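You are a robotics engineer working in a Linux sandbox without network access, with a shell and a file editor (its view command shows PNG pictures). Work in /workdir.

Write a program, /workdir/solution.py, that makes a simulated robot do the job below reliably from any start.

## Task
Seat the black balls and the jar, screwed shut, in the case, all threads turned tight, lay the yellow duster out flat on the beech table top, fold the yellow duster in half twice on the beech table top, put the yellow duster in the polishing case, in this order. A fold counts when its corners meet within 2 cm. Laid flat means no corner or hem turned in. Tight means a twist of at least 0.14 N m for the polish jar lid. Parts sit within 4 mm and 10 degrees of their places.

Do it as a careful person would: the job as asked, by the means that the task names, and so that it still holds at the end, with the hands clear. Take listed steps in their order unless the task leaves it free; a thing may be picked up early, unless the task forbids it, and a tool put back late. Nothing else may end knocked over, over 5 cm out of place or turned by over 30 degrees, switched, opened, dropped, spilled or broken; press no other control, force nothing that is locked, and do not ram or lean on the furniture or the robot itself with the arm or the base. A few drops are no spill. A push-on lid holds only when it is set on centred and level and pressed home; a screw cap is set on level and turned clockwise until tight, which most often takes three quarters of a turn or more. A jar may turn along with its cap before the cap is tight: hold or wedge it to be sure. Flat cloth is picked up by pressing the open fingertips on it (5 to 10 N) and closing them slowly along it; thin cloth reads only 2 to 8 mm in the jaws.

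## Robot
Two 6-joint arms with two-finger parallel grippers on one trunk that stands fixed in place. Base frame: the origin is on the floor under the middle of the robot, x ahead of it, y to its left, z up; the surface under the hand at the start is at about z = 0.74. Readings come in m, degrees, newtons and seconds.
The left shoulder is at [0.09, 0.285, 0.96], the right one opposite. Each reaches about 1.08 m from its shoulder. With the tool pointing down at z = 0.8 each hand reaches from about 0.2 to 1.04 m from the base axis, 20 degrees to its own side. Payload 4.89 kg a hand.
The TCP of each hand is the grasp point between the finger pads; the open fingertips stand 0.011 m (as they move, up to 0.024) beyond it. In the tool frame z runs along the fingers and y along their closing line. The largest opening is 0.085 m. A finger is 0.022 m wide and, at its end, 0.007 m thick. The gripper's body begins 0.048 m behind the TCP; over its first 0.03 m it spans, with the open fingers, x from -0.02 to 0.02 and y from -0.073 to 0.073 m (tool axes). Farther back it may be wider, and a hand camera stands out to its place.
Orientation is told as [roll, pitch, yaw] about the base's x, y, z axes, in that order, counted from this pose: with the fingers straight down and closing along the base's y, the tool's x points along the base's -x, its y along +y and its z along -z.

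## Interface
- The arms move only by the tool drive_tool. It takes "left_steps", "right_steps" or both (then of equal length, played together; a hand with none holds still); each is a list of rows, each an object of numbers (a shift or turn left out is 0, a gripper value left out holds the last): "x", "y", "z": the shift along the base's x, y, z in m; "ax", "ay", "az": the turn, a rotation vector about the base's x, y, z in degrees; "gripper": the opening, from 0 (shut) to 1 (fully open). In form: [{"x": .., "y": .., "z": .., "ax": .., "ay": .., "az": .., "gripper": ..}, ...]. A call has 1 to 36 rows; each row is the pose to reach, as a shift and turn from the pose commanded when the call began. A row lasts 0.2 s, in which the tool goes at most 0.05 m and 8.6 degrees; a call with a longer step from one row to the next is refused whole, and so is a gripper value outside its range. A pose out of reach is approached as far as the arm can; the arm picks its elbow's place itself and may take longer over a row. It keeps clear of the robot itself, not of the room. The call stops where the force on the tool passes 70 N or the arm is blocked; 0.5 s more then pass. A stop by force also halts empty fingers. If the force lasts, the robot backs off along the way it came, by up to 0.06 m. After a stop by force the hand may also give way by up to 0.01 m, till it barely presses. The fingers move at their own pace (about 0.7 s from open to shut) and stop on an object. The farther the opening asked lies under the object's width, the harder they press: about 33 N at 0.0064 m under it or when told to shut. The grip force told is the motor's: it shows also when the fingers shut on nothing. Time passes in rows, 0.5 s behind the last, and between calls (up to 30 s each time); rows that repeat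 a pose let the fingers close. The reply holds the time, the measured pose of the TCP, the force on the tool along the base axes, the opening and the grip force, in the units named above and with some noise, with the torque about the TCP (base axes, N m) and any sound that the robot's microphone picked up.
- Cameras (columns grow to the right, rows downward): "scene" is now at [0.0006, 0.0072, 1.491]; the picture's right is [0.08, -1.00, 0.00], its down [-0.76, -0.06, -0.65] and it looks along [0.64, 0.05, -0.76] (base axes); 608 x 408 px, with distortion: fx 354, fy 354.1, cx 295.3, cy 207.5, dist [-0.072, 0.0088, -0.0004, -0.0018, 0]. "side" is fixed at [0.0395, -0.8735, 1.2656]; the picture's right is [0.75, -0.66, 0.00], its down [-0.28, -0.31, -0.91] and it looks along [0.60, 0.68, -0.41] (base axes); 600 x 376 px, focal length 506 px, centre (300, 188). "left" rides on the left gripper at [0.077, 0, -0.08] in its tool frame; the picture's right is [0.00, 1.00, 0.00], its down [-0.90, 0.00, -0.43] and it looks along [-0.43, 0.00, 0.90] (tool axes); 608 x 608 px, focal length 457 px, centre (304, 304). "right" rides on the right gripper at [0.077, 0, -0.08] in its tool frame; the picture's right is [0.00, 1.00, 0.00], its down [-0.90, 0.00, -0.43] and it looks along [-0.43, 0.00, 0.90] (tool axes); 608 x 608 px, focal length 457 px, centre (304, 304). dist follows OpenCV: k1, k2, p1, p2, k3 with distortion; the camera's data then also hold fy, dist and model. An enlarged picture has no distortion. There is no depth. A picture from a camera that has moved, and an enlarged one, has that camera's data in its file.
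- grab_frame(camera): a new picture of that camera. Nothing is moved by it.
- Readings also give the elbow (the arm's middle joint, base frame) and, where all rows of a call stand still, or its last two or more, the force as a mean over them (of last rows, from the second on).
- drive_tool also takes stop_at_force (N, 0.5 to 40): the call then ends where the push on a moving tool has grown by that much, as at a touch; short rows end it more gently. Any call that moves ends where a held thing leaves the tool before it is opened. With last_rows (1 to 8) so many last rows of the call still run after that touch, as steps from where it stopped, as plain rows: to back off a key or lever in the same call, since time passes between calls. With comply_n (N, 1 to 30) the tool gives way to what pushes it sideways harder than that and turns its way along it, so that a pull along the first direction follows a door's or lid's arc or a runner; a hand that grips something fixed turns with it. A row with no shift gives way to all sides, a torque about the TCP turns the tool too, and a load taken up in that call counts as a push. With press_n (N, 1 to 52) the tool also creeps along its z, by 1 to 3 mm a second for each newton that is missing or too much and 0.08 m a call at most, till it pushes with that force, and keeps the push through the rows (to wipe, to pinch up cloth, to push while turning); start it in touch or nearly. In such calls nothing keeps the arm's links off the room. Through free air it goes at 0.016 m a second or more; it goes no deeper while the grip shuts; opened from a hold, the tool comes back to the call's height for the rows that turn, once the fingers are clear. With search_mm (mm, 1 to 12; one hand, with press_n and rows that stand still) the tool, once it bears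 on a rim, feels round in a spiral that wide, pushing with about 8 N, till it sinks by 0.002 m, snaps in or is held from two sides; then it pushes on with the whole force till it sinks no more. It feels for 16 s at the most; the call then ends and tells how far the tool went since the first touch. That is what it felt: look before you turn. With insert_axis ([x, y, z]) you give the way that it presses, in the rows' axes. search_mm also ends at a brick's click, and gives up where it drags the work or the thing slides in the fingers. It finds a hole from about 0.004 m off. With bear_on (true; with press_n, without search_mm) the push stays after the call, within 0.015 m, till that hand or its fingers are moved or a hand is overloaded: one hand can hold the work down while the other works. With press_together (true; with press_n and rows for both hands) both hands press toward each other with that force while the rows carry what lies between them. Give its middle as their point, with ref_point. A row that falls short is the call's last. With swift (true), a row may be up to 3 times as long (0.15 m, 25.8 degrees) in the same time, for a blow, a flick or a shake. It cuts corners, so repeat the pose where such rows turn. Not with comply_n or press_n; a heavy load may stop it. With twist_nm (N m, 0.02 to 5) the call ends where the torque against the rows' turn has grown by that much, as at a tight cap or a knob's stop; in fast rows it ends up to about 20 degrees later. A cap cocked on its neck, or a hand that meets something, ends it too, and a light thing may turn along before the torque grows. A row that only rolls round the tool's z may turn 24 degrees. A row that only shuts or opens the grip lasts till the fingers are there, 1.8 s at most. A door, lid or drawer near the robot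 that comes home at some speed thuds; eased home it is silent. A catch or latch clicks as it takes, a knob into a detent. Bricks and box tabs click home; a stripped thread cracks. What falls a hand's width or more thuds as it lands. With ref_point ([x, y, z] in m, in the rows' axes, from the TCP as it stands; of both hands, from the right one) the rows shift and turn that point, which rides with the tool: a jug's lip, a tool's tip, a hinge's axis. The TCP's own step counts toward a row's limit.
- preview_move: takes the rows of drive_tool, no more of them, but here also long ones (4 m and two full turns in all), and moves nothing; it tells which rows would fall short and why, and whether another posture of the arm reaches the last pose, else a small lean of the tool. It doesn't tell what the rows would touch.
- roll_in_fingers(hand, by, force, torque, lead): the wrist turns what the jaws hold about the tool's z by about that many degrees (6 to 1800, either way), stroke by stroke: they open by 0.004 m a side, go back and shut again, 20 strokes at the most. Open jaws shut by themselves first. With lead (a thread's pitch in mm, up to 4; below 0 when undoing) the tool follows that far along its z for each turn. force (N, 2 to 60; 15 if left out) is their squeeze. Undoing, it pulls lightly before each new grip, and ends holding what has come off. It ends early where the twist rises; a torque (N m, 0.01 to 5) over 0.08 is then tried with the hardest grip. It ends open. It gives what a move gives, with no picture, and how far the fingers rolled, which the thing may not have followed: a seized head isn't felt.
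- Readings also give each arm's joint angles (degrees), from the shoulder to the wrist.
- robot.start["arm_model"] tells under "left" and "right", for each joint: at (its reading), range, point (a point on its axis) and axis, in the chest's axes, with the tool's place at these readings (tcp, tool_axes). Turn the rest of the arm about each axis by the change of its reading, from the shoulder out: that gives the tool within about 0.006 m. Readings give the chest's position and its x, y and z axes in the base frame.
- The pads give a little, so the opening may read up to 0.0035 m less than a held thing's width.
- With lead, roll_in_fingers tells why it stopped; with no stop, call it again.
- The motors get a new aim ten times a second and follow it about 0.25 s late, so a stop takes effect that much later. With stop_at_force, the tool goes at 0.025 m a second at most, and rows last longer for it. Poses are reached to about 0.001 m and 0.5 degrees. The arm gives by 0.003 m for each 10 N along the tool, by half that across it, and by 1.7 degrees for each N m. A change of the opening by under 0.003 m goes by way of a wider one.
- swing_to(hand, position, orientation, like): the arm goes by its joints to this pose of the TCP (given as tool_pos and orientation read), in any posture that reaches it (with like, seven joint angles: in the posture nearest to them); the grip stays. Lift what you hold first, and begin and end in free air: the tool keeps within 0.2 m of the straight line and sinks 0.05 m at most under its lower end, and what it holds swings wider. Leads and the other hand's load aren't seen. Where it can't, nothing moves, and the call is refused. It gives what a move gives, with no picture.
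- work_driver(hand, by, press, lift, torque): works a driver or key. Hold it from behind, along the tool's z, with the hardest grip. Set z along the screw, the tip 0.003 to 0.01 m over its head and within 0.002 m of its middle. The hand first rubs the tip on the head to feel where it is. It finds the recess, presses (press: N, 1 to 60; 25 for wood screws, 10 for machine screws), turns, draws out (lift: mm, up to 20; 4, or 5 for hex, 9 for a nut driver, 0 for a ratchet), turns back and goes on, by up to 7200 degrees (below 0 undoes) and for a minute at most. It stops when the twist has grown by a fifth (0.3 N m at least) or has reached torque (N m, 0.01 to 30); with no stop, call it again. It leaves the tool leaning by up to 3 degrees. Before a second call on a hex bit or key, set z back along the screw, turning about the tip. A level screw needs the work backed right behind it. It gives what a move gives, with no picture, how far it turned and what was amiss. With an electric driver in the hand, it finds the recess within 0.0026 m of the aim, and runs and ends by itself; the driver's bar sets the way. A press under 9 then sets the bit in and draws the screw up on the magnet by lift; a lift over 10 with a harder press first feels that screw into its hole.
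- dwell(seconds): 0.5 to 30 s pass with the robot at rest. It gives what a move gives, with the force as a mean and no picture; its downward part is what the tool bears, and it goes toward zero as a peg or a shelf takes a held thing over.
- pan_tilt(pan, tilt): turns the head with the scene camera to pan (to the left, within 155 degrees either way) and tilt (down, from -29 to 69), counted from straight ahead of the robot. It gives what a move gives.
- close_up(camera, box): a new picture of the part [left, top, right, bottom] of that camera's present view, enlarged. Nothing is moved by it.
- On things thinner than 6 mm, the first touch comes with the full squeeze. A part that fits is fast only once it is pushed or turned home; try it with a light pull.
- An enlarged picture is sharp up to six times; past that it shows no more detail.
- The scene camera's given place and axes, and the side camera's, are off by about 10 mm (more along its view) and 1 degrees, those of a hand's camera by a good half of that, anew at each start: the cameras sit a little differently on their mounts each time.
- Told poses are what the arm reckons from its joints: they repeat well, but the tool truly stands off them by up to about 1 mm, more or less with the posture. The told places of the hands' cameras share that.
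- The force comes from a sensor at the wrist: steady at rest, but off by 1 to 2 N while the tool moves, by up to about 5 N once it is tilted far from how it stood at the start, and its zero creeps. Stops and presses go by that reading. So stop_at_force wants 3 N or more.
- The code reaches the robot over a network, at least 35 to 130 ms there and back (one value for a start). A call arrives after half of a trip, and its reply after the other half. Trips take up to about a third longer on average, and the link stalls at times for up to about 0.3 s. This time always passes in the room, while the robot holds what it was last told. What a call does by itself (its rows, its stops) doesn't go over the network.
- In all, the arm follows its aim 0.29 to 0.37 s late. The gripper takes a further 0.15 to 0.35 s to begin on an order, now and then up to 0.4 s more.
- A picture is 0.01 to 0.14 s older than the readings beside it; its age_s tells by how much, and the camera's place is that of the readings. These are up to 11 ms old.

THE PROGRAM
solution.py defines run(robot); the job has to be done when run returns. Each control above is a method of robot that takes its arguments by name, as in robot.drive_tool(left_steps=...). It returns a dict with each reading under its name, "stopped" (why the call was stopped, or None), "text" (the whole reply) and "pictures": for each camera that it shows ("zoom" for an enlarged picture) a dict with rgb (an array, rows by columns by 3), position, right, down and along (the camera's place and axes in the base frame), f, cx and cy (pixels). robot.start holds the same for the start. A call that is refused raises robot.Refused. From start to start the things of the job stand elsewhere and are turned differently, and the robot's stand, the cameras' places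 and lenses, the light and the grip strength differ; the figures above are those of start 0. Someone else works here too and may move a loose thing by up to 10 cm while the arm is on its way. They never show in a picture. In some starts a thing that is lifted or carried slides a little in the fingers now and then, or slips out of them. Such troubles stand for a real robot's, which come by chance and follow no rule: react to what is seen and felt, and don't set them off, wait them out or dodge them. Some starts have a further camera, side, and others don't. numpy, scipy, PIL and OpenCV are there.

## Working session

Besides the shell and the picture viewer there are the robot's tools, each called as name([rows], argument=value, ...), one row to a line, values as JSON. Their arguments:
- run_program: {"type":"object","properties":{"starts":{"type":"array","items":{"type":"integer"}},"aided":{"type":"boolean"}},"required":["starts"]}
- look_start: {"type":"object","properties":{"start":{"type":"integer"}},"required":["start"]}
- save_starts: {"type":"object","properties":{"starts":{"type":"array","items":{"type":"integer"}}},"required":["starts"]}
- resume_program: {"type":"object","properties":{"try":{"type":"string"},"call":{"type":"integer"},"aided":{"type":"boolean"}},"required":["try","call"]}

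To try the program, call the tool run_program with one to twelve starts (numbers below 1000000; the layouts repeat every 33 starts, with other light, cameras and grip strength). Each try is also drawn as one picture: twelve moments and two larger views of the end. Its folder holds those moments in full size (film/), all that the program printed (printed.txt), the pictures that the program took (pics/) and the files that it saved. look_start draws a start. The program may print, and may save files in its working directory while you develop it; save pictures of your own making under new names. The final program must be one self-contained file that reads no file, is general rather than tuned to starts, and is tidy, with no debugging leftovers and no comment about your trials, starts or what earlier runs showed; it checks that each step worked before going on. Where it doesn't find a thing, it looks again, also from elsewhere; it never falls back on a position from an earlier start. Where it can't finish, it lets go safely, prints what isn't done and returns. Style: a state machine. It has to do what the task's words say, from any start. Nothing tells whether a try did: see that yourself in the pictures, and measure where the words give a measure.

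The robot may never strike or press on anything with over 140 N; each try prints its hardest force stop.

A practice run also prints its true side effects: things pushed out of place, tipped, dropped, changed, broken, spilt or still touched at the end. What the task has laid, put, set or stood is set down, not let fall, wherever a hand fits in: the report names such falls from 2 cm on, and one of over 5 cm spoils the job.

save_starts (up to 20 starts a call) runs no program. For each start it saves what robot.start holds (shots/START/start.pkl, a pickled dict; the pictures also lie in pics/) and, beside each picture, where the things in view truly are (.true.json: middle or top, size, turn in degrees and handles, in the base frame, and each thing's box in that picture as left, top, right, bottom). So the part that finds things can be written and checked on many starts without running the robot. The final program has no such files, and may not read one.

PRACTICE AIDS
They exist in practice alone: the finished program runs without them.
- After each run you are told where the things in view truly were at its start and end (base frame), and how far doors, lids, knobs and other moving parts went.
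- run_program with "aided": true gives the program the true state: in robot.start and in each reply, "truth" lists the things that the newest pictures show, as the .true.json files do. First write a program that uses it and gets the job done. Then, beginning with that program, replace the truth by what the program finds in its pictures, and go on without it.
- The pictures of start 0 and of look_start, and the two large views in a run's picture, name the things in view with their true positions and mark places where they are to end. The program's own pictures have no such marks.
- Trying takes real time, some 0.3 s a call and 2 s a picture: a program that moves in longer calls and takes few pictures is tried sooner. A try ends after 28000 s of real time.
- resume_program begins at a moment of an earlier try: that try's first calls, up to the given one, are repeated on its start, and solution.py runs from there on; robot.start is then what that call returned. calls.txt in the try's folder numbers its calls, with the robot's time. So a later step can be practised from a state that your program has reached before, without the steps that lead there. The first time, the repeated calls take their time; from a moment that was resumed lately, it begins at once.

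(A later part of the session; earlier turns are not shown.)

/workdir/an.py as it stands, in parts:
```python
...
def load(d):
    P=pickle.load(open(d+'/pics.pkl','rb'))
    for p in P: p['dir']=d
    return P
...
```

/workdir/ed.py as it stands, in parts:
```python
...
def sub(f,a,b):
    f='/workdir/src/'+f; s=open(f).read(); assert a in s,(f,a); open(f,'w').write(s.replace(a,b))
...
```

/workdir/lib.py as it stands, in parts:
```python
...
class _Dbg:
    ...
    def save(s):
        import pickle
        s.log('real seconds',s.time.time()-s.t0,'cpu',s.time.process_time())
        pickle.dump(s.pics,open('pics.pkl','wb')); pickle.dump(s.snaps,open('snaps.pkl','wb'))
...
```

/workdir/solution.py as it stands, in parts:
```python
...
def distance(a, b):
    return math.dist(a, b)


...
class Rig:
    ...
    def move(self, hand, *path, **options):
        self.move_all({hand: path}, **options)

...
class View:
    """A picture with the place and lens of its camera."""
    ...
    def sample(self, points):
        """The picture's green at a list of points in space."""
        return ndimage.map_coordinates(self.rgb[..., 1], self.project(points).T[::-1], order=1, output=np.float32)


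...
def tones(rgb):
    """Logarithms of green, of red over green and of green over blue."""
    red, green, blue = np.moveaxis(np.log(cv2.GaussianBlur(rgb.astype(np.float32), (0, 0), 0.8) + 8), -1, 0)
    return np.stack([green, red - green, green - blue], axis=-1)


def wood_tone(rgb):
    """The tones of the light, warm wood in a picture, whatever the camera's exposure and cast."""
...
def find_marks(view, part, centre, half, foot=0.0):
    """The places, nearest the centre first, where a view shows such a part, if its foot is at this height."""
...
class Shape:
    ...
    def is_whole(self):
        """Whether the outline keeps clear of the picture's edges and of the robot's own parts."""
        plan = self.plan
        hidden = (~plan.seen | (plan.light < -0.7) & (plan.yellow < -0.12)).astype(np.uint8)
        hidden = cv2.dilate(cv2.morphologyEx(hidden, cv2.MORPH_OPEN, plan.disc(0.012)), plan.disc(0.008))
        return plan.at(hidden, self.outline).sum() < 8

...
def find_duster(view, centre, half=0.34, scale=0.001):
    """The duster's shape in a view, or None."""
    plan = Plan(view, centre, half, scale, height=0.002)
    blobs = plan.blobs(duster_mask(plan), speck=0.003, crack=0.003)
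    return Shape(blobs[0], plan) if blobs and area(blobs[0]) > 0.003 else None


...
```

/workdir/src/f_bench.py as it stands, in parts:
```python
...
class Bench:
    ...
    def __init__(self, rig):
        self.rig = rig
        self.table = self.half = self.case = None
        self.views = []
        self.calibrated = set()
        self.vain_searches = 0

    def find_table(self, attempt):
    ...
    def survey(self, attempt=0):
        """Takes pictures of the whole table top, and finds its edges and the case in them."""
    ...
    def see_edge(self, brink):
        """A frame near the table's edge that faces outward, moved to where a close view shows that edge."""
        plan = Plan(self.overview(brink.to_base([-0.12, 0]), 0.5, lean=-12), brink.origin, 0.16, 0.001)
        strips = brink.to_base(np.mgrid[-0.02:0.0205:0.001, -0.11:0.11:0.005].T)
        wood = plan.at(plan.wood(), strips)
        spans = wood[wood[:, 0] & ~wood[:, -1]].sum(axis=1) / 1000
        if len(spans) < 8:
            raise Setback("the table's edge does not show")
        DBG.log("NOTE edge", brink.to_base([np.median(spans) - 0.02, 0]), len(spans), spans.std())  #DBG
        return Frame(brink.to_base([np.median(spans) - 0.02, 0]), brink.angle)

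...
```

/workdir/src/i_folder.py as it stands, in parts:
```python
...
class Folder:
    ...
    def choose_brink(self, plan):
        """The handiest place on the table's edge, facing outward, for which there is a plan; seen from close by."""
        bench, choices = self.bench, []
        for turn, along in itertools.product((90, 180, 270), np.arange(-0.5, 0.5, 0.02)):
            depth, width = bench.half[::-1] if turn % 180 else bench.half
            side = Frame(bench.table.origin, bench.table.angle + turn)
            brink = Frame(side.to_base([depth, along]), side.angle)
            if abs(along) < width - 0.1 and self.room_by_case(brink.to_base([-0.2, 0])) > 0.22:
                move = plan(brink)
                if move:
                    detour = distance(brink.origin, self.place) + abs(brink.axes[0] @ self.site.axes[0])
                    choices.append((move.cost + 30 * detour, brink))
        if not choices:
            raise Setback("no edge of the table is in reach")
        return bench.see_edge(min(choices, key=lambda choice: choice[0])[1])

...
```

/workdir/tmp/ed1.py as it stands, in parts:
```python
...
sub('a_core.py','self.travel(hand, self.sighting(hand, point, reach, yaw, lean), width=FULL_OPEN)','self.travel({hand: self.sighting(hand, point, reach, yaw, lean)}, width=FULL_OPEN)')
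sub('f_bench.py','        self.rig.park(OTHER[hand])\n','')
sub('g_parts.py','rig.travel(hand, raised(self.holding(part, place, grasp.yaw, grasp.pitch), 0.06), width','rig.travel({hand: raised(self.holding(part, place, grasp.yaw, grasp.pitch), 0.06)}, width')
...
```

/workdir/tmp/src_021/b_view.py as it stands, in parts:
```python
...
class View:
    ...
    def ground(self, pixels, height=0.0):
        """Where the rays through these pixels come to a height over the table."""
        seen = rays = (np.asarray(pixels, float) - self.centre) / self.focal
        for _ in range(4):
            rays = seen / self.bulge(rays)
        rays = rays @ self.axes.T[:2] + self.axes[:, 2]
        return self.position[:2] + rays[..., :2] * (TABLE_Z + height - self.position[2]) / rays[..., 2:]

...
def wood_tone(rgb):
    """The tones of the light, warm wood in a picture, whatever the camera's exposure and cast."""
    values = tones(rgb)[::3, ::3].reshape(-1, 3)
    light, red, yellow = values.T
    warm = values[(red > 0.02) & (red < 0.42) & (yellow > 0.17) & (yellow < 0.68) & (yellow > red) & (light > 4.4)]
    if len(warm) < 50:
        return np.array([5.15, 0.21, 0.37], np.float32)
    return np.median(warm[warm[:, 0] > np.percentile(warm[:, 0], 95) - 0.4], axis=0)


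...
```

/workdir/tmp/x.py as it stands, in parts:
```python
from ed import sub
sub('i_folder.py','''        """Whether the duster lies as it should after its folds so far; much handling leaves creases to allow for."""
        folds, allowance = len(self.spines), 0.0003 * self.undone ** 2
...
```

View /workdir/tmp/m.png

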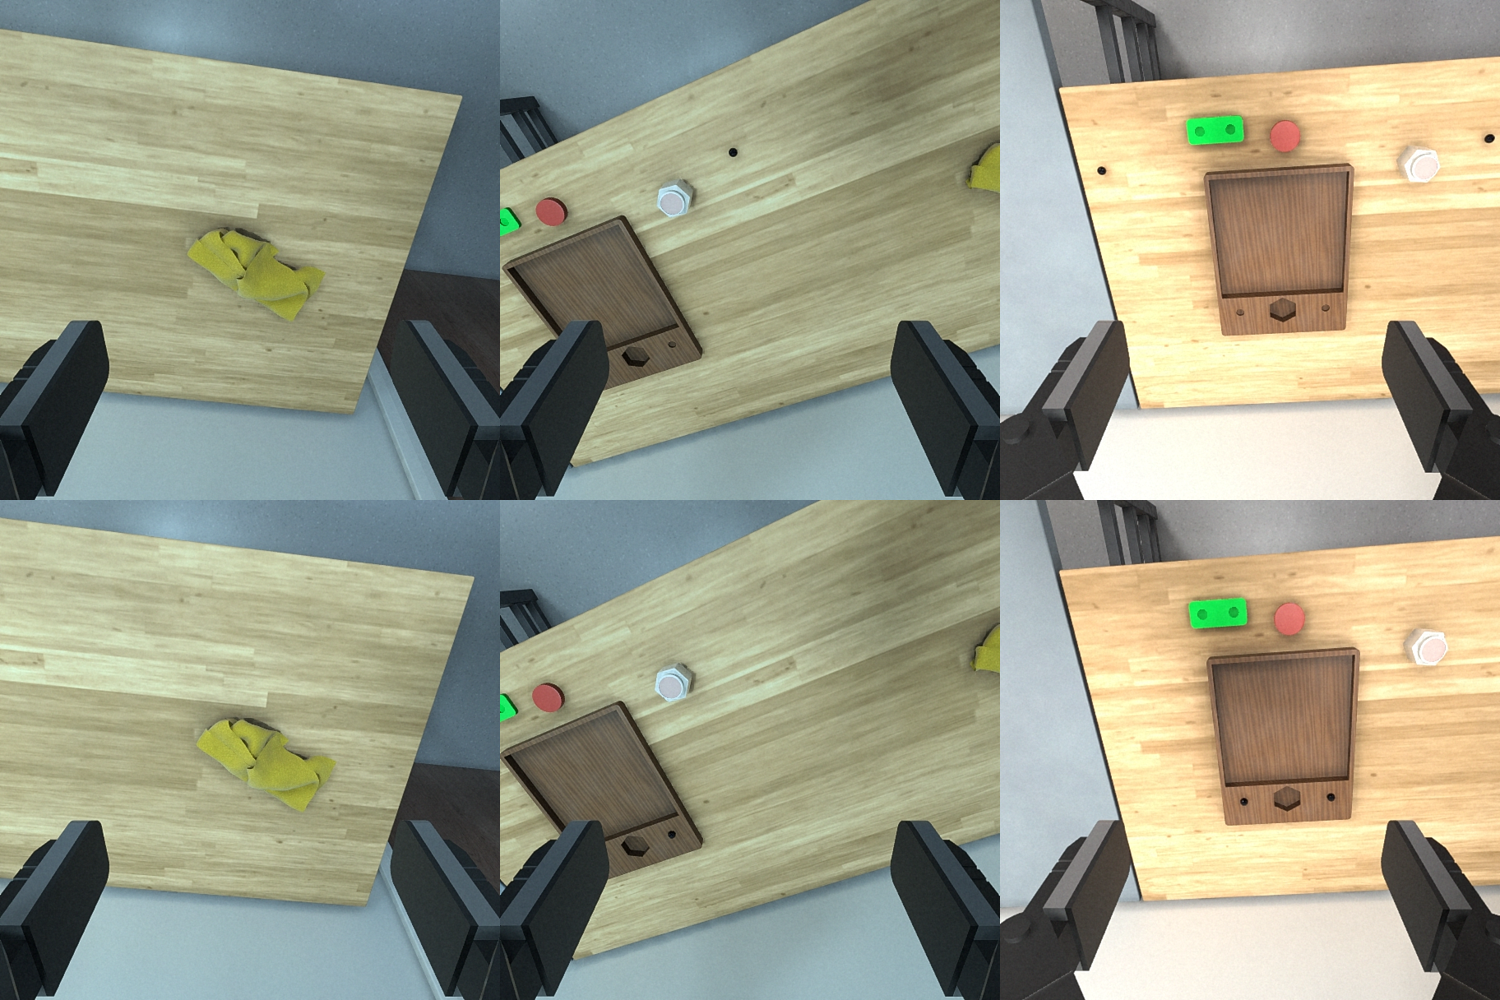

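```bash
cd /workdir && cat > tmp/k3.py <<'EOF'
import json,numpy as np,glob
from PIL import Image
import importlib.util
spec=importlib.util.spec_from_file_location('S','/workdir/solution.py'); S=importlib.util.module_from_spec(spec); spec.loader.exec_module(S)
d='runs/080_start437/pics/'
def V(n):
    p=json.load(open(d+n+'.json')); p['rgb']=np.array(Image.open(d+n+'.png').convert('RGB')); return S.View(p)
np.set_printoptions(precision=3,suppress=True)
for n in ['003_left','041_left','044_left','048_right','107_left','110_left','114_right','513_left']:
    v=V(n); t=S.tones(v.rgb); vals=t[::3,::3].reshape(-1,3); l,r,y=vals.T
    print(n,S.wood_tone(v.rgb),((r>.02)&(r<.42)&(y>.17)&(y<.68)&(y>r)&(l>4.4)).sum(),'patch',np.median(t[150:220,250:330].reshape(-1,3),axis=0))
m=Image.new('RGB',(1500,1000))
for i,n in enumerate(['078_right','082_left','100_right','103_right','117_right','120_right']):
    m.paste(Image.open(d+n+'.png').resize((500,500)),(500*(i%3),500*(i//3)))
m.save('tmp/m.png')
# the spread of the true wood tone over all cameras so far: first calibration picture of each hand
rows=[]
seen=set()
for r in sorted(glob.glob('runs/0*_start*')):
    s=r.split('start')[1]
    if s in seen: continue
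    ok=False
    for h in ('left','right'):
        f=[x for x in sorted(glob.glob(r+'/pics/*_%s.png'%h)) if not x.split('/')[-1].startswith('000')]
        if f:
            t=S.tones(np.array(Image.open(f[0]).convert('RGB')))[::3,::3].reshape(-1,3)
            l,rr,y=t.T; w=t[(rr>-.15)&(rr<.5)&(y>.12)&(y<.75)&(y>rr)&(l>4.3)&(y+rr>.2)]
            if len(w)>3000: rows.append([int(s.split('_')[0]),*np.median(w,axis=0)]); ok=True
    if ok: seen.add(s)
rows=np.array(rows); print(len(rows))
for k in (1,2,3): 
    o=np.argsort(rows[:,k]); print(rows[o[:5]],rows[o[-5:]],rows[:,k].mean(),rows[:,k].std())
s=rows[:,2]+rows[:,3]; print('sum',np.sort(s)[:5],np.sort(s)[-5:]); s=rows[:,3]-rows[:,2]; print('diff',np.sort(s)[:5],np.sort(s)[-5:])
EOF
python3 - < tmp/k3.py
```

```text
003_left [4.711 0.027 0.249] 1126 patch [ 5.074 -0.008  0.204]
041_left [4.897 0.022 0.254] 50 patch [ 5.209 -0.009  0.2  ]
044_left [4.64  0.081 0.204] 2108 patch [ 5.236 -0.022  0.19 ]
048_right [5.42  0.144 0.287] 14786 patch [5.031 0.193 0.315]
107_left [5.15 0.21 0.37] 47 patch [ 5.304 -0.014  0.193]
110_left [4.653 0.08  0.202] 2122 patch [ 5.287 -0.031  0.189]
114_right [5.394 0.162 0.286] 16793 patch [4.801 0.203 0.296]
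513_left [4.694 0.027 0.243] 863 patch [ 5.136 -0.029  0.34 ]
346
[[ 33.      4.946   0.148   0.275]
 [ 10.      4.953   0.195   0.298]
 [217.      4.959   0.214   0.292]
 [ 10.      4.977   0.206   0.276]
 [171.      4.991   0.132   0.239]] [[440.      5.345   0.183   0.334]
 [434.      5.35    0.162   0.267]
 [205.      5.391   0.128   0.249]
 [ 39.      5.422   0.14    0.302]
 [105.      5.489   0.078   0.255]] 5.170895725316395 0.08027686085584071
[[437.      4.993   0.001   0.234]
 [ 51.      5.232   0.075   0.237]
 [105.      5.489   0.078   0.255]
 [169.      5.173   0.079   0.202]
 [ 71.      5.156   0.093   0.2  ]] [[ 56.      5.122   0.232   0.365]
 [288.      5.072   0.233   0.359]
 [ 17.      5.063   0.237   0.347]
 [  1.      5.24    0.261   0.336]
 [223.      5.131   0.274   0.304]] 0.17092533676610516 0.031863856218306
[[ 71.      5.156   0.093   0.2  ]
 [169.      5.173   0.079   0.202]
 [208.      5.254   0.109   0.213]
 [144.      5.269   0.139   0.213]
 [144.      5.234   0.133   0.216]] [[ 56.      5.122   0.232   0.365]
 [193.      5.208   0.178   0.367]
 [193.      5.122   0.196   0.368]
 [436.      5.201   0.208   0.369]
 [273.      5.1     0.229   0.369]] 0.2844324773446673 0.035980123148707195
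sum [0.235 0.281 0.293 0.31  0.312] [0.585 0.592 0.596 0.597 0.598]
diff [0.03  0.054 0.056 0.057 0.059] [0.172 0.175 0.177 0.19  0.233]
```

View /workdir/tmp/m.png

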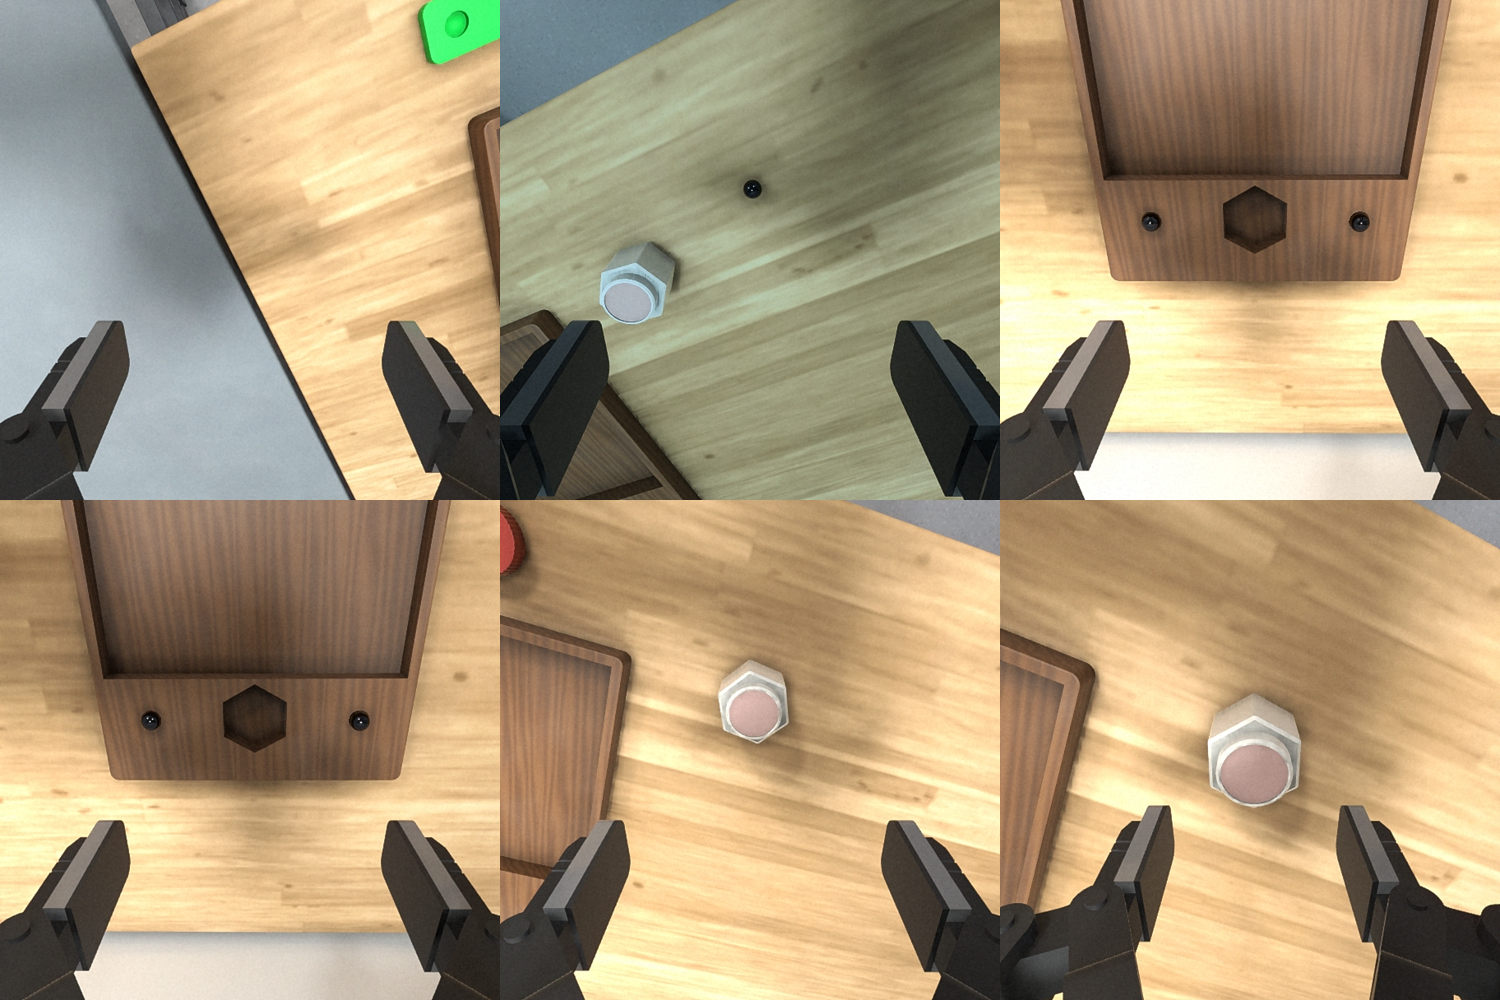

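```bash
cd /workdir && nproc && cat > tmp/k4.py <<'EOF'
import json,numpy as np,glob,random,os
from PIL import Image
import importlib.util
spec=importlib.util.spec_from_file_location('S','/workdir/solution.py'); S=importlib.util.module_from_spec(spec); spec.loader.exec_module(S)
np.set_printoptions(precision=3,suppress=True)
def tone(values,rlo,ylo):
    light, red, yellow = values.T
    warm = values[(red > rlo) & (red < 0.42) & (yellow > ylo) & (yellow < 0.68) & (yellow > red) & (light > 4.4)]
    if len(warm) < 50: return np.array([5.15, 0.21, 0.37], np.float32),0
    return np.median(warm[warm[:, 0] > np.percentile(warm[:, 0], 95) - 0.4], axis=0),len(warm)/len(values)
random.seed(1)
by={}
for r in sorted(glob.glob('runs/0*_start*')):
    f=glob.glob(r+'/pics/*_left.png')+glob.glob(r+'/pics/*_right.png')
    s=r.split('start')[1]
    if len(f)>len(by.get(s,[])): by[s]=f
files=[x for f in by.values() for x in random.sample(f,min(14,len(f)))]+glob.glob('runs/0[78]*/pics/000_scene.png')
def one(f):
    v=S.tones(np.array(Image.open(f).convert('RGB')))[::3,::3].reshape(-1,3)
    return [tone(v,*p) for p in ((.02,.17),(-.12,.17),(-.12,.14))]
from concurrent.futures import ThreadPoolExecutor
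with ThreadPoolExecutor(4) as ex: res=list(ex.map(one,files))
print(len(files))
for k in (1,2):
    D=np.array([abs(r[k][0]-r[0][0])/(4,1,1) for r in res]).max(axis=1)
    o=np.argsort(-D); print('variant',k,(D>.01).sum(),(D>.02).sum())
    for i in [i for i in o if '437' not in files[i]][:8]: print(files[i],res[i][0],res[i][k])
c=np.array([r[0][1] for r,f in zip(res,files) if 'scene' not in f and '437' not in f and '000_' not in f]); print('cover',np.percentile(c,[0,.1,1,5,50]))
EOF
time python3 - < tmp/k4.py
```

```text
2
2477
variant 1 42 25
runs/080_start438/pics/164_right.png (array([5.127, 0.258, 0.284], dtype=float32), 0.2637045305637118) (array([5.502, 0.064, 0.264], dtype=float32), 0.2815161736513868)
runs/018_start39/pics/108_right.png (array([5.375, 0.192, 0.303], dtype=float32), 0.521342425198379) (array([5.463, 0.108, 0.295], dtype=float32), 0.6966196704603363)
runs/022_start7/pics/185_right.png (array([5.421, 0.137, 0.274], dtype=float32), 0.16168798078089738) (array([5.497, 0.069, 0.267], dtype=float32), 0.18966730568565118)
runs/018_start39/pics/351_right.png (array([5.453, 0.114, 0.303], dtype=float32), 0.3483462350457424) (array([5.511, 0.057, 0.29 ], dtype=float32), 0.5392268679172025)
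runs/043_start100/pics/135_right.png (array([5.455, 0.111, 0.3  ], dtype=float32), 0.18054308524836807) (array([5.507, 0.059, 0.29 ], dtype=float32), 0.21953942100026694)
runs/018_start39/pics/037_right.png (array([5.419, 0.149, 0.308], dtype=float32), 0.5730301633138392) (array([5.47 , 0.1  , 0.302], dtype=float32), 0.7332136183843335)
runs/043_start105/pics/468_left.png (array([5.466, 0.1  , 0.261], dtype=float32), 0.34516731781892307) (array([5.517, 0.051, 0.248], dtype=float32), 0.5176053774660875)
runs/080_start432/pics/119_right.png (array([5.457, 0.11 , 0.277], dtype=float32), 0.21242932369142664) (array([5.496, 0.072, 0.272], dtype=float32), 0.23249775534470626)
variant 2 50 27
runs/080_start438/pics/164_right.png (array([5.127, 0.258, 0.284], dtype=float32), 0.2637045305637118) (array([5.509, 0.057, 0.262], dtype=float32), 0.2844038923536121)
runs/018_start39/pics/108_right.png (array([5.375, 0.192, 0.303], dtype=float32), 0.521342425198379) (array([5.47 , 0.1  , 0.293], dtype=float32), 0.7142857142857143)
runs/022_start7/pics/185_right.png (array([5.421, 0.137, 0.274], dtype=float32), 0.16168798078089738) (array([5.504, 0.061, 0.266], dtype=float32), 0.19655900410104588)
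runs/018_start39/pics/351_right.png (array([5.453, 0.114, 0.303], dtype=float32), 0.3483462350457424) (array([5.515, 0.052, 0.289], dtype=float32), 0.5578150404037953)
runs/043_start100/pics/135_right.png (array([5.455, 0.111, 0.3  ], dtype=float32), 0.18054308524836807) (array([5.513, 0.052, 0.289], dtype=float32), 0.22628552015336456)
runs/043_start105/pics/468_left.png (array([5.466, 0.1  , 0.261], dtype=float32), 0.34516731781892307) (array([5.525, 0.043, 0.246], dtype=float32), 0.5470164284500959)
runs/018_start39/pics/037_right.png (array([5.419, 0.149, 0.308], dtype=float32), 0.5730301633138392) (array([5.472, 0.097, 0.302], dtype=float32), 0.7443034288626271)
runs/080_start432/pics/119_right.png (array([5.457, 0.11 , 0.277], dtype=float32), 0.21242932369142664) (array([5.504, 0.064, 0.27 ], dtype=float32), 0.24322356766725714)
cover [0.052 0.054 0.125 0.285 0.537]
real	1m16.173s
user	2m6.905s
sys	0m15.366s
```

```bash
cd /workdir && python3 - <<'EOF'
from ed import sub
sub('b_view.py','''    warm = values[(red > 0.02) & (red < 0.42) & (yellow > 0.17) & (yellow < 0.68) & (yellow > red) & (light > 4.4)]
''','''    glaring = (red <= 0.02) & (light > 5.48)
    warm = values[(abs(red - 0.15) < 0.27) & (abs(yellow - 0.41) < 0.27) & (yellow > red) & (light > 4.4) & ~glaring]
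''')
sub('f_bench.py','''        self.views = []
        self.calibrated''','''        self.views, self.false_edges = [], []
        self.calibrated''')
sub('f_bench.py','''        if len(spans) < 8:
            raise''','''        if len(spans) < 8:
            self.false_edges.append(brink.origin)
            self.survey(len(self.false_edges))
            raise''')
sub('i_folder.py','''                    choices.append((move.cost + 30 * detour, brink))''','''                    doubts = sum(distance(brink.origin, point) < 0.15 for point in bench.false_edges)
                    choices.append((move.cost + 30 * (detour + doubts), brink))''')
EOF
cp solution.py tmp/sol_080.py; python3 build.py final && awk 'length>120' solution.py; cat > tmp/k5.py <<'EOF'
import json,numpy as np,glob,random,os
from PIL import Image
import importlib.util
def load(p):
    spec=importlib.util.spec_from_file_location('S',p); S=importlib.util.module_from_spec(spec); spec.loader.exec_module(S); return S
S,O=load('/workdir/solution.py'),load('/workdir/tmp/sol_080.py')
np.set_printoptions(precision=3,suppress=True)
d='runs/080_start437/pics/'
def V(n):
    p=json.load(open(d+n+'.json')); p['rgb']=np.array(Image.open(d+n+'.png').convert('RGB')); return S.View(p)
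for names in (['000_scene'],['041_left','044_left','048_right'],['107_left','110_left','114_right']):
    f,h=S.find_table([V(n) for n in names]); print(names,f.origin,f.angle,h,[S.wood_tone(V(n).rgb) for n in names])
for n in ('044_left','082_left'):
    v=V(n); print(n,[(p.name,S.find_marks(v,p,v.ground(v.centre),0.5 if n[1]=='4' else .2)) for p in (S.BALL,S.JAR,S.LID)])
for n in ('330_left','351_left','516_left'):
    v=V(n); s=S.find_duster(v,v.ground(v.centre)); print(n,s.cover,s.is_whole())
random.seed(2)
by={}
for r in sorted(glob.glob('runs/0*_start*')):
    f=glob.glob(r+'/pics/*_left.png')+glob.glob(r+'/pics/*_right.png')
    s=r.split('start')[1]
    if len(f)>len(by.get(s,[])) and s!='437': by[s]=f
files=[x for f in by.values() for x in random.sample(f,min(5,len(f)))]+glob.glob('runs/0[78]*/pics/000_scene.png')[-60:]+['runs/080_start438/pics/164_right.png','runs/018_start39/pics/108_right.png','runs/022_start7/pics/185_right.png','runs/018_start39/pics/351_right.png','runs/043_start100/pics/135_right.png','runs/043_start105/pics/468_left.png']
def one(f):
    rgb=np.array(Image.open(f).convert('RGB')); return O.wood_tone(rgb),S.wood_tone(rgb)
from concurrent.futures import ThreadPoolExecutor
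with ThreadPoolExecutor(2) as ex: res=list(ex.map(one,files))
D=np.array([abs(a-b)/(4,1,1) for a,b in res]).max(axis=1); print(len(D),(D>.005).sum())
for i in np.argsort(-D)[:6]: print(files[i],*res[i])
EOF
time python3 - < tmp/k5.py
```

```text
['000_scene'] [0.83  0.038] 1.509903313490213e-14 [0.313 0.601] [array([5.358, 0.163, 0.29 ], dtype=float32)]
['041_left', '044_left', '048_right'] [0.844 0.034] -1.3322676295501878e-15 [0.291 0.593] [array([ 5.18 , -0.009,  0.206], dtype=float32), array([ 5.158, -0.01 ,  0.209], dtype=float32), array([5.419, 0.144, 0.287], dtype=float32)]
['107_left', '110_left', '114_right'] [0.844 0.032] -3.1086244689504383e-15 [0.291 0.595] [array([ 5.255, -0.009,  0.206], dtype=float32), array([ 5.174, -0.01 ,  0.208], dtype=float32), array([5.394, 0.162, 0.286], dtype=float32)]
044_left [('ball', [array([0.65 , 0.005])]), ('jar', [array([ 0.675, -0.095])]), ('lid', [array([ 0.628, -0.275])])]
082_left [('ball', [array([0.649, 0.006])]), ('jar', [array([ 0.675, -0.095])]), ('lid', [])]
330_left 0.7075795852555042 True
351_left 1.0132092432319482 True
516_left 0.5155039627195991 True
926 2
runs/006_start20/pics/155_right.png [5.448 0.09  0.197] [5.462 0.079 0.184]
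runs/068_start296/pics/115_right.png [5.433 0.133 0.237] [5.437 0.128 0.235]
runs/009_start5/pics/180_right.png [5.448 0.1   0.216] [5.456 0.095 0.214]
runs/079_start408/pics/112_right.png [5.263 0.114 0.214] [5.272 0.11  0.213]
runs/068_start275/pics/332_left.png [5.149 0.091 0.255] [5.15  0.088 0.254]
runs/048_start169/pics/528_right.png [5.102 0.072 0.222] [5.114 0.07  0.219]
real	0m37.968s
user	1m5.646s
sys	0m1.765s
```

run_program(starts=[441,442,443,444,445,446,447,448,449,450,451,452])

```text
start 441: the program ran to its end; ended at 863 s after 380 calls; force stops 0; side effects: none; picture: runs/081_start441/film.png
truly, at the start (base frame, m): polish jar middle [0.708, -0.464, 0.763], turned -115.0 degrees; black ball middle [0.599, -0.207, 0.746], turned -95.0 degrees; black ball middle [0.578, -0.326, 0.751], turned -79.0 degrees; polish jar lid middle [0.672, -0.104, 0.746], turned -151.0 degrees; yellow duster middle [0.776, 0.351, 0.762], its own corners [[0.786, 0.357, 0.74], [0.767, 0.25, 0.742], [0.723, 0.362, 0.765], [0.825, 0.466, 0.741]], 23% lying open; beech table top top [0.793, 0.03, 0.74], turned 90.0 degrees; polishing case top [0.729, -0.285, 0.745], turned -90.0 degrees; ball rest middle [0.571, -0.306, 0.744], turned 23.0 degrees; polishing case middle [0.763, -0.285, 0.75], turned -90.0 degrees
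truly, at the end (base frame, m): polish jar middle [0.856, -0.285, 0.767], turned -92.0 degrees; black ball middle [0.855, -0.355, 0.762], turned -97.0 degrees; black ball middle [0.856, -0.215, 0.762], turned -79.0 degrees; polish jar lid middle [0.856, -0.285, 0.788], turned 116.0 degrees; yellow duster middle [0.724, -0.279, 0.749], its own corners [[0.658, -0.206, 0.746], [0.658, -0.209, 0.753], [0.657, -0.209, 0.752], [0.66, -0.207, 0.747]], 27% lying open; beech table top top [0.793, 0.03, 0.74], turned 90.0 degrees; polishing case top [0.73, -0.285, 0.745], turned -90.0 degrees; ball rest middle [0.571, -0.306, 0.744], turned 23.0 degrees
truly, parts that move: light switch rocker turns from -7 (shut) to 7 (open) degrees: 7 at the start, 7 to 7 on the way, 7 at the end
Setback in seating the jar: the jar is no longer where it was seen
The job is done.

start 442: the program ran to its end; ended at 688 s after 324 calls; force stops 0; side effects: none; picture: runs/081_start442/film.png
truly, at the start (base frame, m): polish jar middle [0.72, -0.207, 0.763], turned 113.0 degrees; black ball middle [0.641, -0.527, 0.751], turned 15.0 degrees; black ball middle [0.79, -0.267, 0.746], turned -19.0 degrees; polish jar lid middle [0.771, -0.66, 0.746], turned -78.0 degrees; yellow duster middle [0.789, 0.256, 0.757], its own corners [[0.81, 0.269, 0.741], [0.827, 0.171, 0.741], [0.787, 0.301, 0.779], [0.759, 0.404, 0.744]], 24% lying open; beech table top top [0.893, -0.12, 0.74], turned 90.0 degrees; polishing case top [0.829, -0.435, 0.745], turned -90.0 degrees; ball rest middle [0.642, -0.547, 0.744], turned 4.0 degrees; polishing case middle [0.863, -0.435, 0.75], turned -90.0 degrees
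truly, at the end (base frame, m): polish jar middle [0.956, -0.435, 0.767], turned 88.0 degrees; black ball middle [0.956, -0.364, 0.762], turned 58.0 degrees; polish jar lid middle [0.956, -0.435, 0.788], turned -134.0 degrees; yellow duster middle [0.823, -0.444, 0.748], its own corners [[0.754, -0.507, 0.755], [0.754, -0.508, 0.754], [0.748, -0.511, 0.748], [0.748, -0.509, 0.746]], 26% lying open; beech table top top [0.893, -0.12, 0.74], turned 90.0 degrees; polishing case top [0.83, -0.435, 0.745], turned -90.0 degrees; ball rest middle [0.642, -0.547, 0.744], turned 4.0 degrees
truly, parts that move: light switch rocker turns from -7 (shut) to 7 (open) degrees: 7 at the start, 7 to 7 on the way, 7 at the end
The job is done.

start 443: the program ran to its end; ended at 819 s after 365 calls; force stops 0; side effects: none; picture: runs/081_start443/film.png
truly, at the start (base frame, m): polish jar middle [0.676, -0.032, 0.763], turned 173.0 degrees; black ball middle [0.582, -0.372, 0.746], turned -37.0 degrees; polish jar lid middle [0.617, -0.213, 0.746], turned -128.0 degrees; yellow duster middle [0.801, 0.355, 0.761], its own corners [[0.795, 0.372, 0.74], [0.768, 0.273, 0.741], [0.869, 0.313, 0.754], [0.856, 0.473, 0.741]], 24% lying open; beech table top top [0.843, 0.08, 0.74], turned 90.0 degrees; polishing case top [0.779, -0.235, 0.745], turned -90.0 degrees; ball rest middle [0.617, -0.318, 0.744], turned 0.0 degrees; polishing case middle [0.813, -0.235, 0.75], turned -90.0 degrees
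truly, at the end (base frame, m): polish jar middle [0.906, -0.235, 0.767], turned 148.0 degrees; black ball middle [0.905, -0.165, 0.762], turned -66.0 degrees; polish jar lid middle [0.906, -0.235, 0.788], turned 160.0 degrees; yellow duster middle [0.773, -0.228, 0.749], its own corners [[0.708, -0.156, 0.754], [0.712, -0.158, 0.755], [0.704, -0.152, 0.746], [0.708, -0.153, 0.747]], 26% lying open; beech table top top [0.843, 0.08, 0.74], turned 90.0 degrees; polishing case top [0.78, -0.235, 0.745], turned -90.0 degrees; ball rest middle [0.617, -0.318, 0.744], turned 0.0 degrees
truly, parts that move: light switch rocker turns from -7 (shut) to 7 (open) degrees: 7 at the start, 7 to 7 on the way, 7 at the end
Setback in seating the jar: the jar is no longer where it was seen
The job is done.

start 444: the program ran to its end; ended at 809 s after 378 calls; force stops 0; side effects: none; picture: runs/081_start444/film.png
truly, at the start (base frame, m): polish jar middle [0.625, -0.124, 0.763], turned -27.0 degrees; black ball middle [0.566, -0.197, 0.746], turned -170.0 degrees; black ball middle [0.529, -0.377, 0.746], turned 72.0 degrees; polish jar lid middle [0.577, -0.311, 0.746], turned -80.0 degrees; yellow duster middle [0.78, 0.344, 0.76], its own corners [[0.792, 0.341, 0.741], [0.753, 0.248, 0.741], [0.805, 0.297, 0.767], [0.78, 0.471, 0.741]], 22% lying open; beech table top top [0.793, -0.02, 0.74], turned 90.0 degrees; polishing case top [0.729, -0.335, 0.745], turned -90.0 degrees; ball rest middle [0.567, -0.418, 0.744], turned 0.0 degrees; polishing case middle [0.763, -0.335, 0.75], turned -90.0 degrees
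truly, at the end (base frame, m): polish jar middle [0.856, -0.335, 0.767], turned -31.0 degrees; black ball middle [0.856, -0.405, 0.762], turned 175.0 degrees; polish jar lid middle [0.856, -0.335, 0.788], turned -165.0 degrees; yellow duster middle [0.725, -0.328, 0.748], its own corners [[0.652, -0.258, 0.75], [0.654, -0.257, 0.746], [0.661, -0.259, 0.751], [0.662, -0.256, 0.75]], 26% lying open; beech table top top [0.793, -0.02, 0.74], turned 90.0 degrees; polishing case top [0.73, -0.335, 0.745], turned -90.0 degrees; ball rest middle [0.567, -0.418, 0.744], turned 0.0 degrees
truly, parts that move: light switch rocker turns from -7 (shut) to 7 (open) degrees: 7 at the start, 7 to 7 on the way, 7 at the end
The job is done.

start 445: the program ran to its end; ended at 617 s after 291 calls; force stops 0; side effects: none; picture: runs/081_start445/film.png
truly, at the start (base frame, m): polish jar middle [0.594, -0.186, 0.763], turned 154.0 degrees; black ball middle [0.734, -0.556, 0.746], turned 55.0 degrees; black ball middle [0.482, -0.317, 0.746], turned -28.0 degrees; polish jar lid middle [0.514, -0.612, 0.746], turned 136.0 degrees; yellow duster middle [0.669, 0.233, 0.757], its own corners [[0.694, 0.211, 0.741], [0.669, 0.116, 0.752], [0.613, 0.269, 0.743], [0.712, 0.352, 0.742]], 24% lying open; beech table top top [0.743, -0.07, 0.74], turned 90.0 degrees; polishing case top [0.679, -0.385, 0.745], turned -90.0 degrees; polishing case middle [0.713, -0.385, 0.75], turned -90.0 degrees; ball rest middle [0.517, -0.468, 0.744], turned 0.0 degrees
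truly, at the end (base frame, m): polish jar middle [0.806, -0.385, 0.767], turned 148.0 degrees; black ball middle [0.806, -0.314, 0.762], turned 85.0 degrees; black ball middle [0.806, -0.455, 0.762], turned -26.0 degrees; polish jar lid middle [0.806, -0.385, 0.788], turned 91.0 degrees; yellow duster middle [0.672, -0.378, 0.748], its own corners [[0.604, -0.311, 0.753], [0.606, -0.31, 0.749], [0.603, -0.306, 0.746], [0.605, -0.305, 0.746]], 26% lying open; beech table top top [0.743, -0.07, 0.74], turned 90.0 degrees; polishing case top [0.68, -0.385, 0.745], turned -90.0 degrees; ball rest middle [0.517, -0.468, 0.744], turned 0.0 degrees; polishing case middle [0.714, -0.385, 0.75], turned -90.0 degrees
truly, parts that move: light switch rocker turns from -7 (shut) to 7 (open) degrees: 7 at the start, 7 to 7 on the way, 7 at the end
The job is done.

start 446: the program ran to its end; ended at 829 s after 366 calls; force stops 0; side effects: none; picture: runs/081_start446/film.png
truly, at the start (base frame, m): polish jar middle [0.478, -0.107, 0.763], turned -27.0 degrees; black ball middle [0.58, -0.449, 0.746], turned 155.0 degrees; polish jar lid middle [0.432, -0.193, 0.746], turned -94.0 degrees; yellow duster middle [0.577, 0.387, 0.759], its own corners [[0.575, 0.401, 0.741], [0.506, 0.304, 0.741], [0.671, 0.345, 0.741], [0.618, 0.496, 0.741]], 28% lying open; beech table top top [0.643, 0.03, 0.74], turned 90.0 degrees; polishing case top [0.579, -0.285, 0.745], turned -90.0 degrees; polishing case middle [0.613, -0.285, 0.75], turned -90.0 degrees; light switch rocker middle [0.934, 0.5, 1.143], turned to 7.0 degrees (shut -7.0, open 7.0); ball rest middle [0.417, -0.368, 0.744], turned 0.0 degrees
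truly, at the end (base frame, m): polish jar middle [0.708, -0.284, 0.767], turned -32.0 degrees; black ball middle [0.708, -0.354, 0.762], turned -123.0 degrees; polish jar lid middle [0.708, -0.284, 0.788], turned 169.0 degrees; yellow duster middle [0.572, -0.274, 0.748], its own corners [[0.507, -0.208, 0.76], [0.507, -0.209, 0.755], [0.504, -0.206, 0.747], [0.502, -0.201, 0.746]], 27% lying open; beech table top top [0.643, 0.03, 0.74], turned 90.0 degrees; polishing case top [0.582, -0.284, 0.745], turned -90.0 degrees; ball rest middle [0.417, -0.368, 0.744], turned 0.0 degrees; polishing case middle [0.616, -0.284, 0.75], turned -90.0 degrees; light switch rocker middle [0.934, 0.5, 1.143], turned to 7.0 degrees (shut -7.0, open 7.0)
truly, parts that move: light switch rocker turns from -7 (shut) to 7 (open) degrees: 7 at the start, 7 to 7 on the way, 7 at the end
Setback in laying the duster flat: the fingers have no hold of the duster
The job is done.

start 447: the program ran to its end; ended at 1822 s after 795 calls; force stops 0; side effects: none; picture: runs/081_start447/film.png
truly, at the start (base frame, m): polish jar middle [0.603, -0.259, 0.763], turned -174.0 degrees; black ball middle [0.745, -0.132, 0.746], turned 20.0 degrees; black ball middle [0.605, -0.196, 0.746], turned -118.0 degrees; polish jar lid middle [0.712, -0.494, 0.746], turned 35.0 degrees; yellow duster middle [0.696, 0.377, 0.762], its own corners [[0.704, 0.39, 0.741], [0.729, 0.297, 0.741], [0.664, 0.344, 0.787], [0.67, 0.509, 0.741]], 20% lying open; beech table top top [0.843, 0.03, 0.74], turned 90.0 degrees; polishing case top [0.779, -0.285, 0.745], turned -90.0 degrees; ball rest middle [0.617, -0.368, 0.744], turned 0.0 degrees; polishing case middle [0.813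, -0.285, 0.75], turned -90.0 degrees
truly, at the end (base frame, m): polish jar middle [0.905, -0.285, 0.767], turned -152.0 degrees; black ball middle [0.906, -0.355, 0.762], turned -132.0 degrees; polish jar lid middle [0.905, -0.285, 0.788], turned -27.0 degrees; yellow duster middle [0.772, -0.279, 0.749], its own corners [[0.707, -0.212, 0.755], [0.705, -0.207, 0.746], [0.703, -0.209, 0.754], [0.709, -0.212, 0.754]], 26% lying open; beech table top top [0.843, 0.03, 0.74], turned 90.0 degrees; polishing case top [0.779, -0.285, 0.745], turned -90.0 degrees; ball rest middle [0.617, -0.368, 0.744], turned 0.0 degrees
Setback in seating the jar: the jar slid in the fingers
Setback in laying the duster flat: the fingers have no hold of the duster
Setback in laying the duster flat: the fingers have no hold of the duster
The job is done.

start 448: the program ran to its end; ended at 750 s after 355 calls; force stops 0; side effects: none; picture: runs/081_start448/film.png
truly, at the start (base frame, m): polish jar middle [0.557, -0.103, 0.763], turned 0.0 degrees; black ball middle [0.532, -0.261, 0.746], turned 7.0 degrees; black ball middle [0.478, -0.421, 0.746], turned 87.0 degrees; polish jar lid middle [0.559, -0.474, 0.746], turned -26.0 degrees; yellow duster middle [0.683, 0.378, 0.756], its own corners [[0.704, 0.382, 0.741], [0.728, 0.29, 0.741], [0.626, 0.34, 0.747], [0.683, 0.527, 0.741]], 24% lying open; beech table top top [0.743, 0.03, 0.74], turned 90.0 degrees; polishing case top [0.679, -0.285, 0.745], turned -90.0 degrees; polishing case middle [0.713, -0.285, 0.75], turned -90.0 degrees; ball rest middle [0.517, -0.368, 0.744], turned 0.0 degrees
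truly, at the end (base frame, m): polish jar middle [0.806, -0.285, 0.767], turned -31.0 degrees; polish jar lid middle [0.806, -0.285, 0.788], turned -137.0 degrees; yellow duster middle [0.672, -0.277, 0.748], its own corners [[0.603, -0.204, 0.746], [0.609, -0.209, 0.755], [0.605, -0.209, 0.75], [0.606, -0.207, 0.748]], 25% lying open; beech table top top [0.743, 0.03, 0.74], turned 90.0 degrees; polishing case top [0.68, -0.285, 0.745], turned -90.0 degrees; ball rest middle [0.517, -0.368, 0.744], turned 0.0 degrees; polishing case middle [0.714, -0.285, 0.75], turned -90.0 degrees
truly, parts that move: light switch rocker turns from -7 (shut) to 7 (open) degrees: 7 at the start, 7 to 7 on the way, 7 at the end
Setback in screwing the jar shut: the lid is not held as it should be
The job is done.

start 449: the program ran to its end; ended at 675 s after 312 calls; force stops 0; side effects: none; picture: runs/081_start449/film.png
truly, at the start (base frame, m): polish jar middle [0.673, -0.099, 0.763], turned -171.0 degrees; black ball middle [0.765, -0.329, 0.746], turned 27.0 degrees; black ball middle [0.718, 0.086, 0.746], turned -131.0 degrees; polish jar lid middle [0.673, -0.18, 0.746], turned -36.0 degrees; yellow duster middle [0.851, 0.407, 0.759], its own corners [[0.865, 0.403, 0.741], [0.836, 0.302, 0.746], [0.847, 0.419, 0.797], [0.901, 0.54, 0.741]], 24% lying open; beech table top top [0.893, 0.13, 0.74], turned 90.0 degrees; polishing case top [0.829, -0.185, 0.745], turned -90.0 degrees; ball rest middle [0.667, -0.268, 0.744], turned 0.0 degrees; polishing case middle [0.863, -0.185, 0.75], turned -90.0 degrees
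truly, at the end (base frame, m): polish jar middle [0.956, -0.185, 0.767], turned 148.0 degrees; black ball middle [0.956, -0.115, 0.762], turned 28.0 degrees; polish jar lid middle [0.956, -0.185, 0.788], turned -157.0 degrees; yellow duster middle [0.82, -0.173, 0.749], its own corners [[0.752, -0.105, 0.751], [0.753, -0.106, 0.747], [0.748, -0.105, 0.746], [0.75, -0.104, 0.746]], 25% lying open; beech table top top [0.893, 0.13, 0.74], turned 90.0 degrees; polishing case top [0.83, -0.185, 0.745], turned -90.0 degrees; ball rest middle [0.667, -0.268, 0.744], turned 0.0 degrees
truly, parts that move: light switch rocker turns from -7 (shut) to 7 (open) degrees: 7 at the start, 7 to 7 on the way, 7 at the end
The job is done.

start 450: the program ran to its end; ended at 734 s after 337 calls; force stops 0; side effects: none; picture: runs/081_start450/film.png
truly, at the start (base frame, m): polish jar middle [0.642, -0.029, 0.763], turned -48.0 degrees; black ball middle [0.546, -0.077, 0.746], turned 163.0 degrees; polish jar lid middle [0.445, -0.112, 0.746], turned 17.0 degrees; yellow duster middle [0.577, 0.402, 0.757], its own corners [[0.579, 0.42, 0.741], [0.585, 0.303, 0.741], [0.581, 0.353, 0.776], [0.624, 0.54, 0.741]], 27% lying open; beech table top top [0.693, 0.08, 0.74], turned 90.0 degrees; polishing case top [0.629, -0.235, 0.745], turned -90.0 degrees; ball rest middle [0.467, -0.318, 0.744], turned 0.0 degrees; polishing case middle [0.663, -0.235, 0.75], turned -90.0 degrees
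truly, at the end (base frame, m): polish jar middle [0.756, -0.235, 0.767], turned -92.0 degrees; polish jar lid middle [0.756, -0.235, 0.788], turned -92.0 degrees; yellow duster middle [0.618, -0.227, 0.751], its own corners [[0.555, -0.151, 0.746], [0.559, -0.158, 0.752], [0.556, -0.156, 0.751], [0.56, -0.153, 0.749]], 24% lying open; beech table top top [0.693, 0.08, 0.74], turned 90.0 degrees; polishing case top [0.63, -0.235, 0.745], turned -90.0 degrees; ball rest middle [0.467, -0.318, 0.744], turned 0.0 degrees
truly, parts that move: light switch rocker turns from -7 (shut) to 7 (open) degrees: 7 at the start, 7 to 7 on the way, 7 at the end
The job is done.

start 451: the program ran to its end; ended at 656 s after 307 calls; force stops 0; side effects: none; picture: runs/081_start451/film.png
truly, at the start (base frame, m): polish jar middle [0.545, 0.034, 0.763], turned 63.0 degrees; black ball middle [0.551, -0.096, 0.746], turned 131.0 degrees; polish jar lid middle [0.642, -0.042, 0.746], turned -125.0 degrees; yellow duster middle [0.745, 0.397, 0.762], its own corners [[0.74, 0.398, 0.741], [0.778, 0.299, 0.742], [0.693, 0.392, 0.746], [0.718, 0.502, 0.741]], 22% lying open; beech table top top [0.793, 0.08, 0.74], turned 90.0 degrees; polishing case top [0.729, -0.235, 0.745], turned -90.0 degrees; ball rest middle [0.567, -0.318, 0.744], turned 0.0 degrees; polishing case middle [0.763, -0.235, 0.75], turned -90.0 degrees
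truly, at the end (base frame, m): polish jar middle [0.856, -0.235, 0.767], turned 28.0 degrees; polish jar lid middle [0.856, -0.235, 0.788], turned 142.0 degrees; yellow duster middle [0.724, -0.227, 0.751], its own corners [[0.657, -0.158, 0.757], [0.658, -0.16, 0.754], [0.655, -0.156, 0.746], [0.654, -0.157, 0.746]], 25% lying open; beech table top top [0.793, 0.08, 0.74], turned 90.0 degrees; polishing case top [0.73, -0.235, 0.745], turned -90.0 degrees; ball rest middle [0.567, -0.318, 0.744], turned 0.0 degrees
truly, parts that move: light switch rocker turns from -7 (shut) to 7 (open) degrees: 7 at the start, 7 to 7 on the way, 7 at the end
Setback in seating the jar: stopped in row 9 (right hand): the held thing left the tool; the commanded pose is now the measured one
The job is done.

start 452: the program ran to its end; ended at 667 s after 307 calls; force stops 0; side effects: none; picture: runs/081_start452/film.png
truly, at the start (base frame, m): polish jar middle [0.604, 0.068, 0.763], turned 24.0 degrees; black ball middle [0.507, -0.155, 0.746], turned 55.0 degrees; black ball middle [0.542, -0.125, 0.746], turned 145.0 degrees; polish jar lid middle [0.719, -0.307, 0.746], turned 140.0 degrees; yellow duster middle [0.611, 0.491, 0.758], its own corners [[0.615, 0.516, 0.741], [0.593, 0.4, 0.741], [0.579, 0.526, 0.755], [0.651, 0.606, 0.741]], 19% lying open; beech table top top [0.743, 0.18, 0.74], turned 90.0 degrees; polishing case top [0.679, -0.135, 0.745], turned -90.0 degrees; ball rest middle [0.517, -0.218, 0.744], turned 0.0 degrees; polishing case middle [0.713, -0.135, 0.75], turned -90.0 degrees; light switch rocker middle [1.034, 0.65, 1.143], turned to 7.0 degrees (shut -7.0, open 7.0)
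truly, at the end (base frame, m): polish jar middle [0.807, -0.135, 0.767], turned -32.0 degrees; black ball middle [0.807, -0.205, 0.762], turned -35.0 degrees; black ball middle [0.807, -0.065, 0.762], turned 129.0 degrees; polish jar lid middle [0.807, -0.135, 0.788], turned 76.0 degrees; yellow duster middle [0.673, -0.129, 0.75], its own corners [[0.609, -0.058, 0.748], [0.608, -0.058, 0.747], [0.605, -0.055, 0.746], [0.608, -0.057, 0.751]], 26% lying open; beech table top top [0.743, 0.18, 0.74], turned 90.0 degrees; polishing case top [0.681, -0.135, 0.745], turned -90.0 degrees
truly, parts that move: light switch rocker turns from -7 (shut) to 7 (open) degrees: 7 at the start, 7 to 7 on the way, 7 at the end
The job is done.
```

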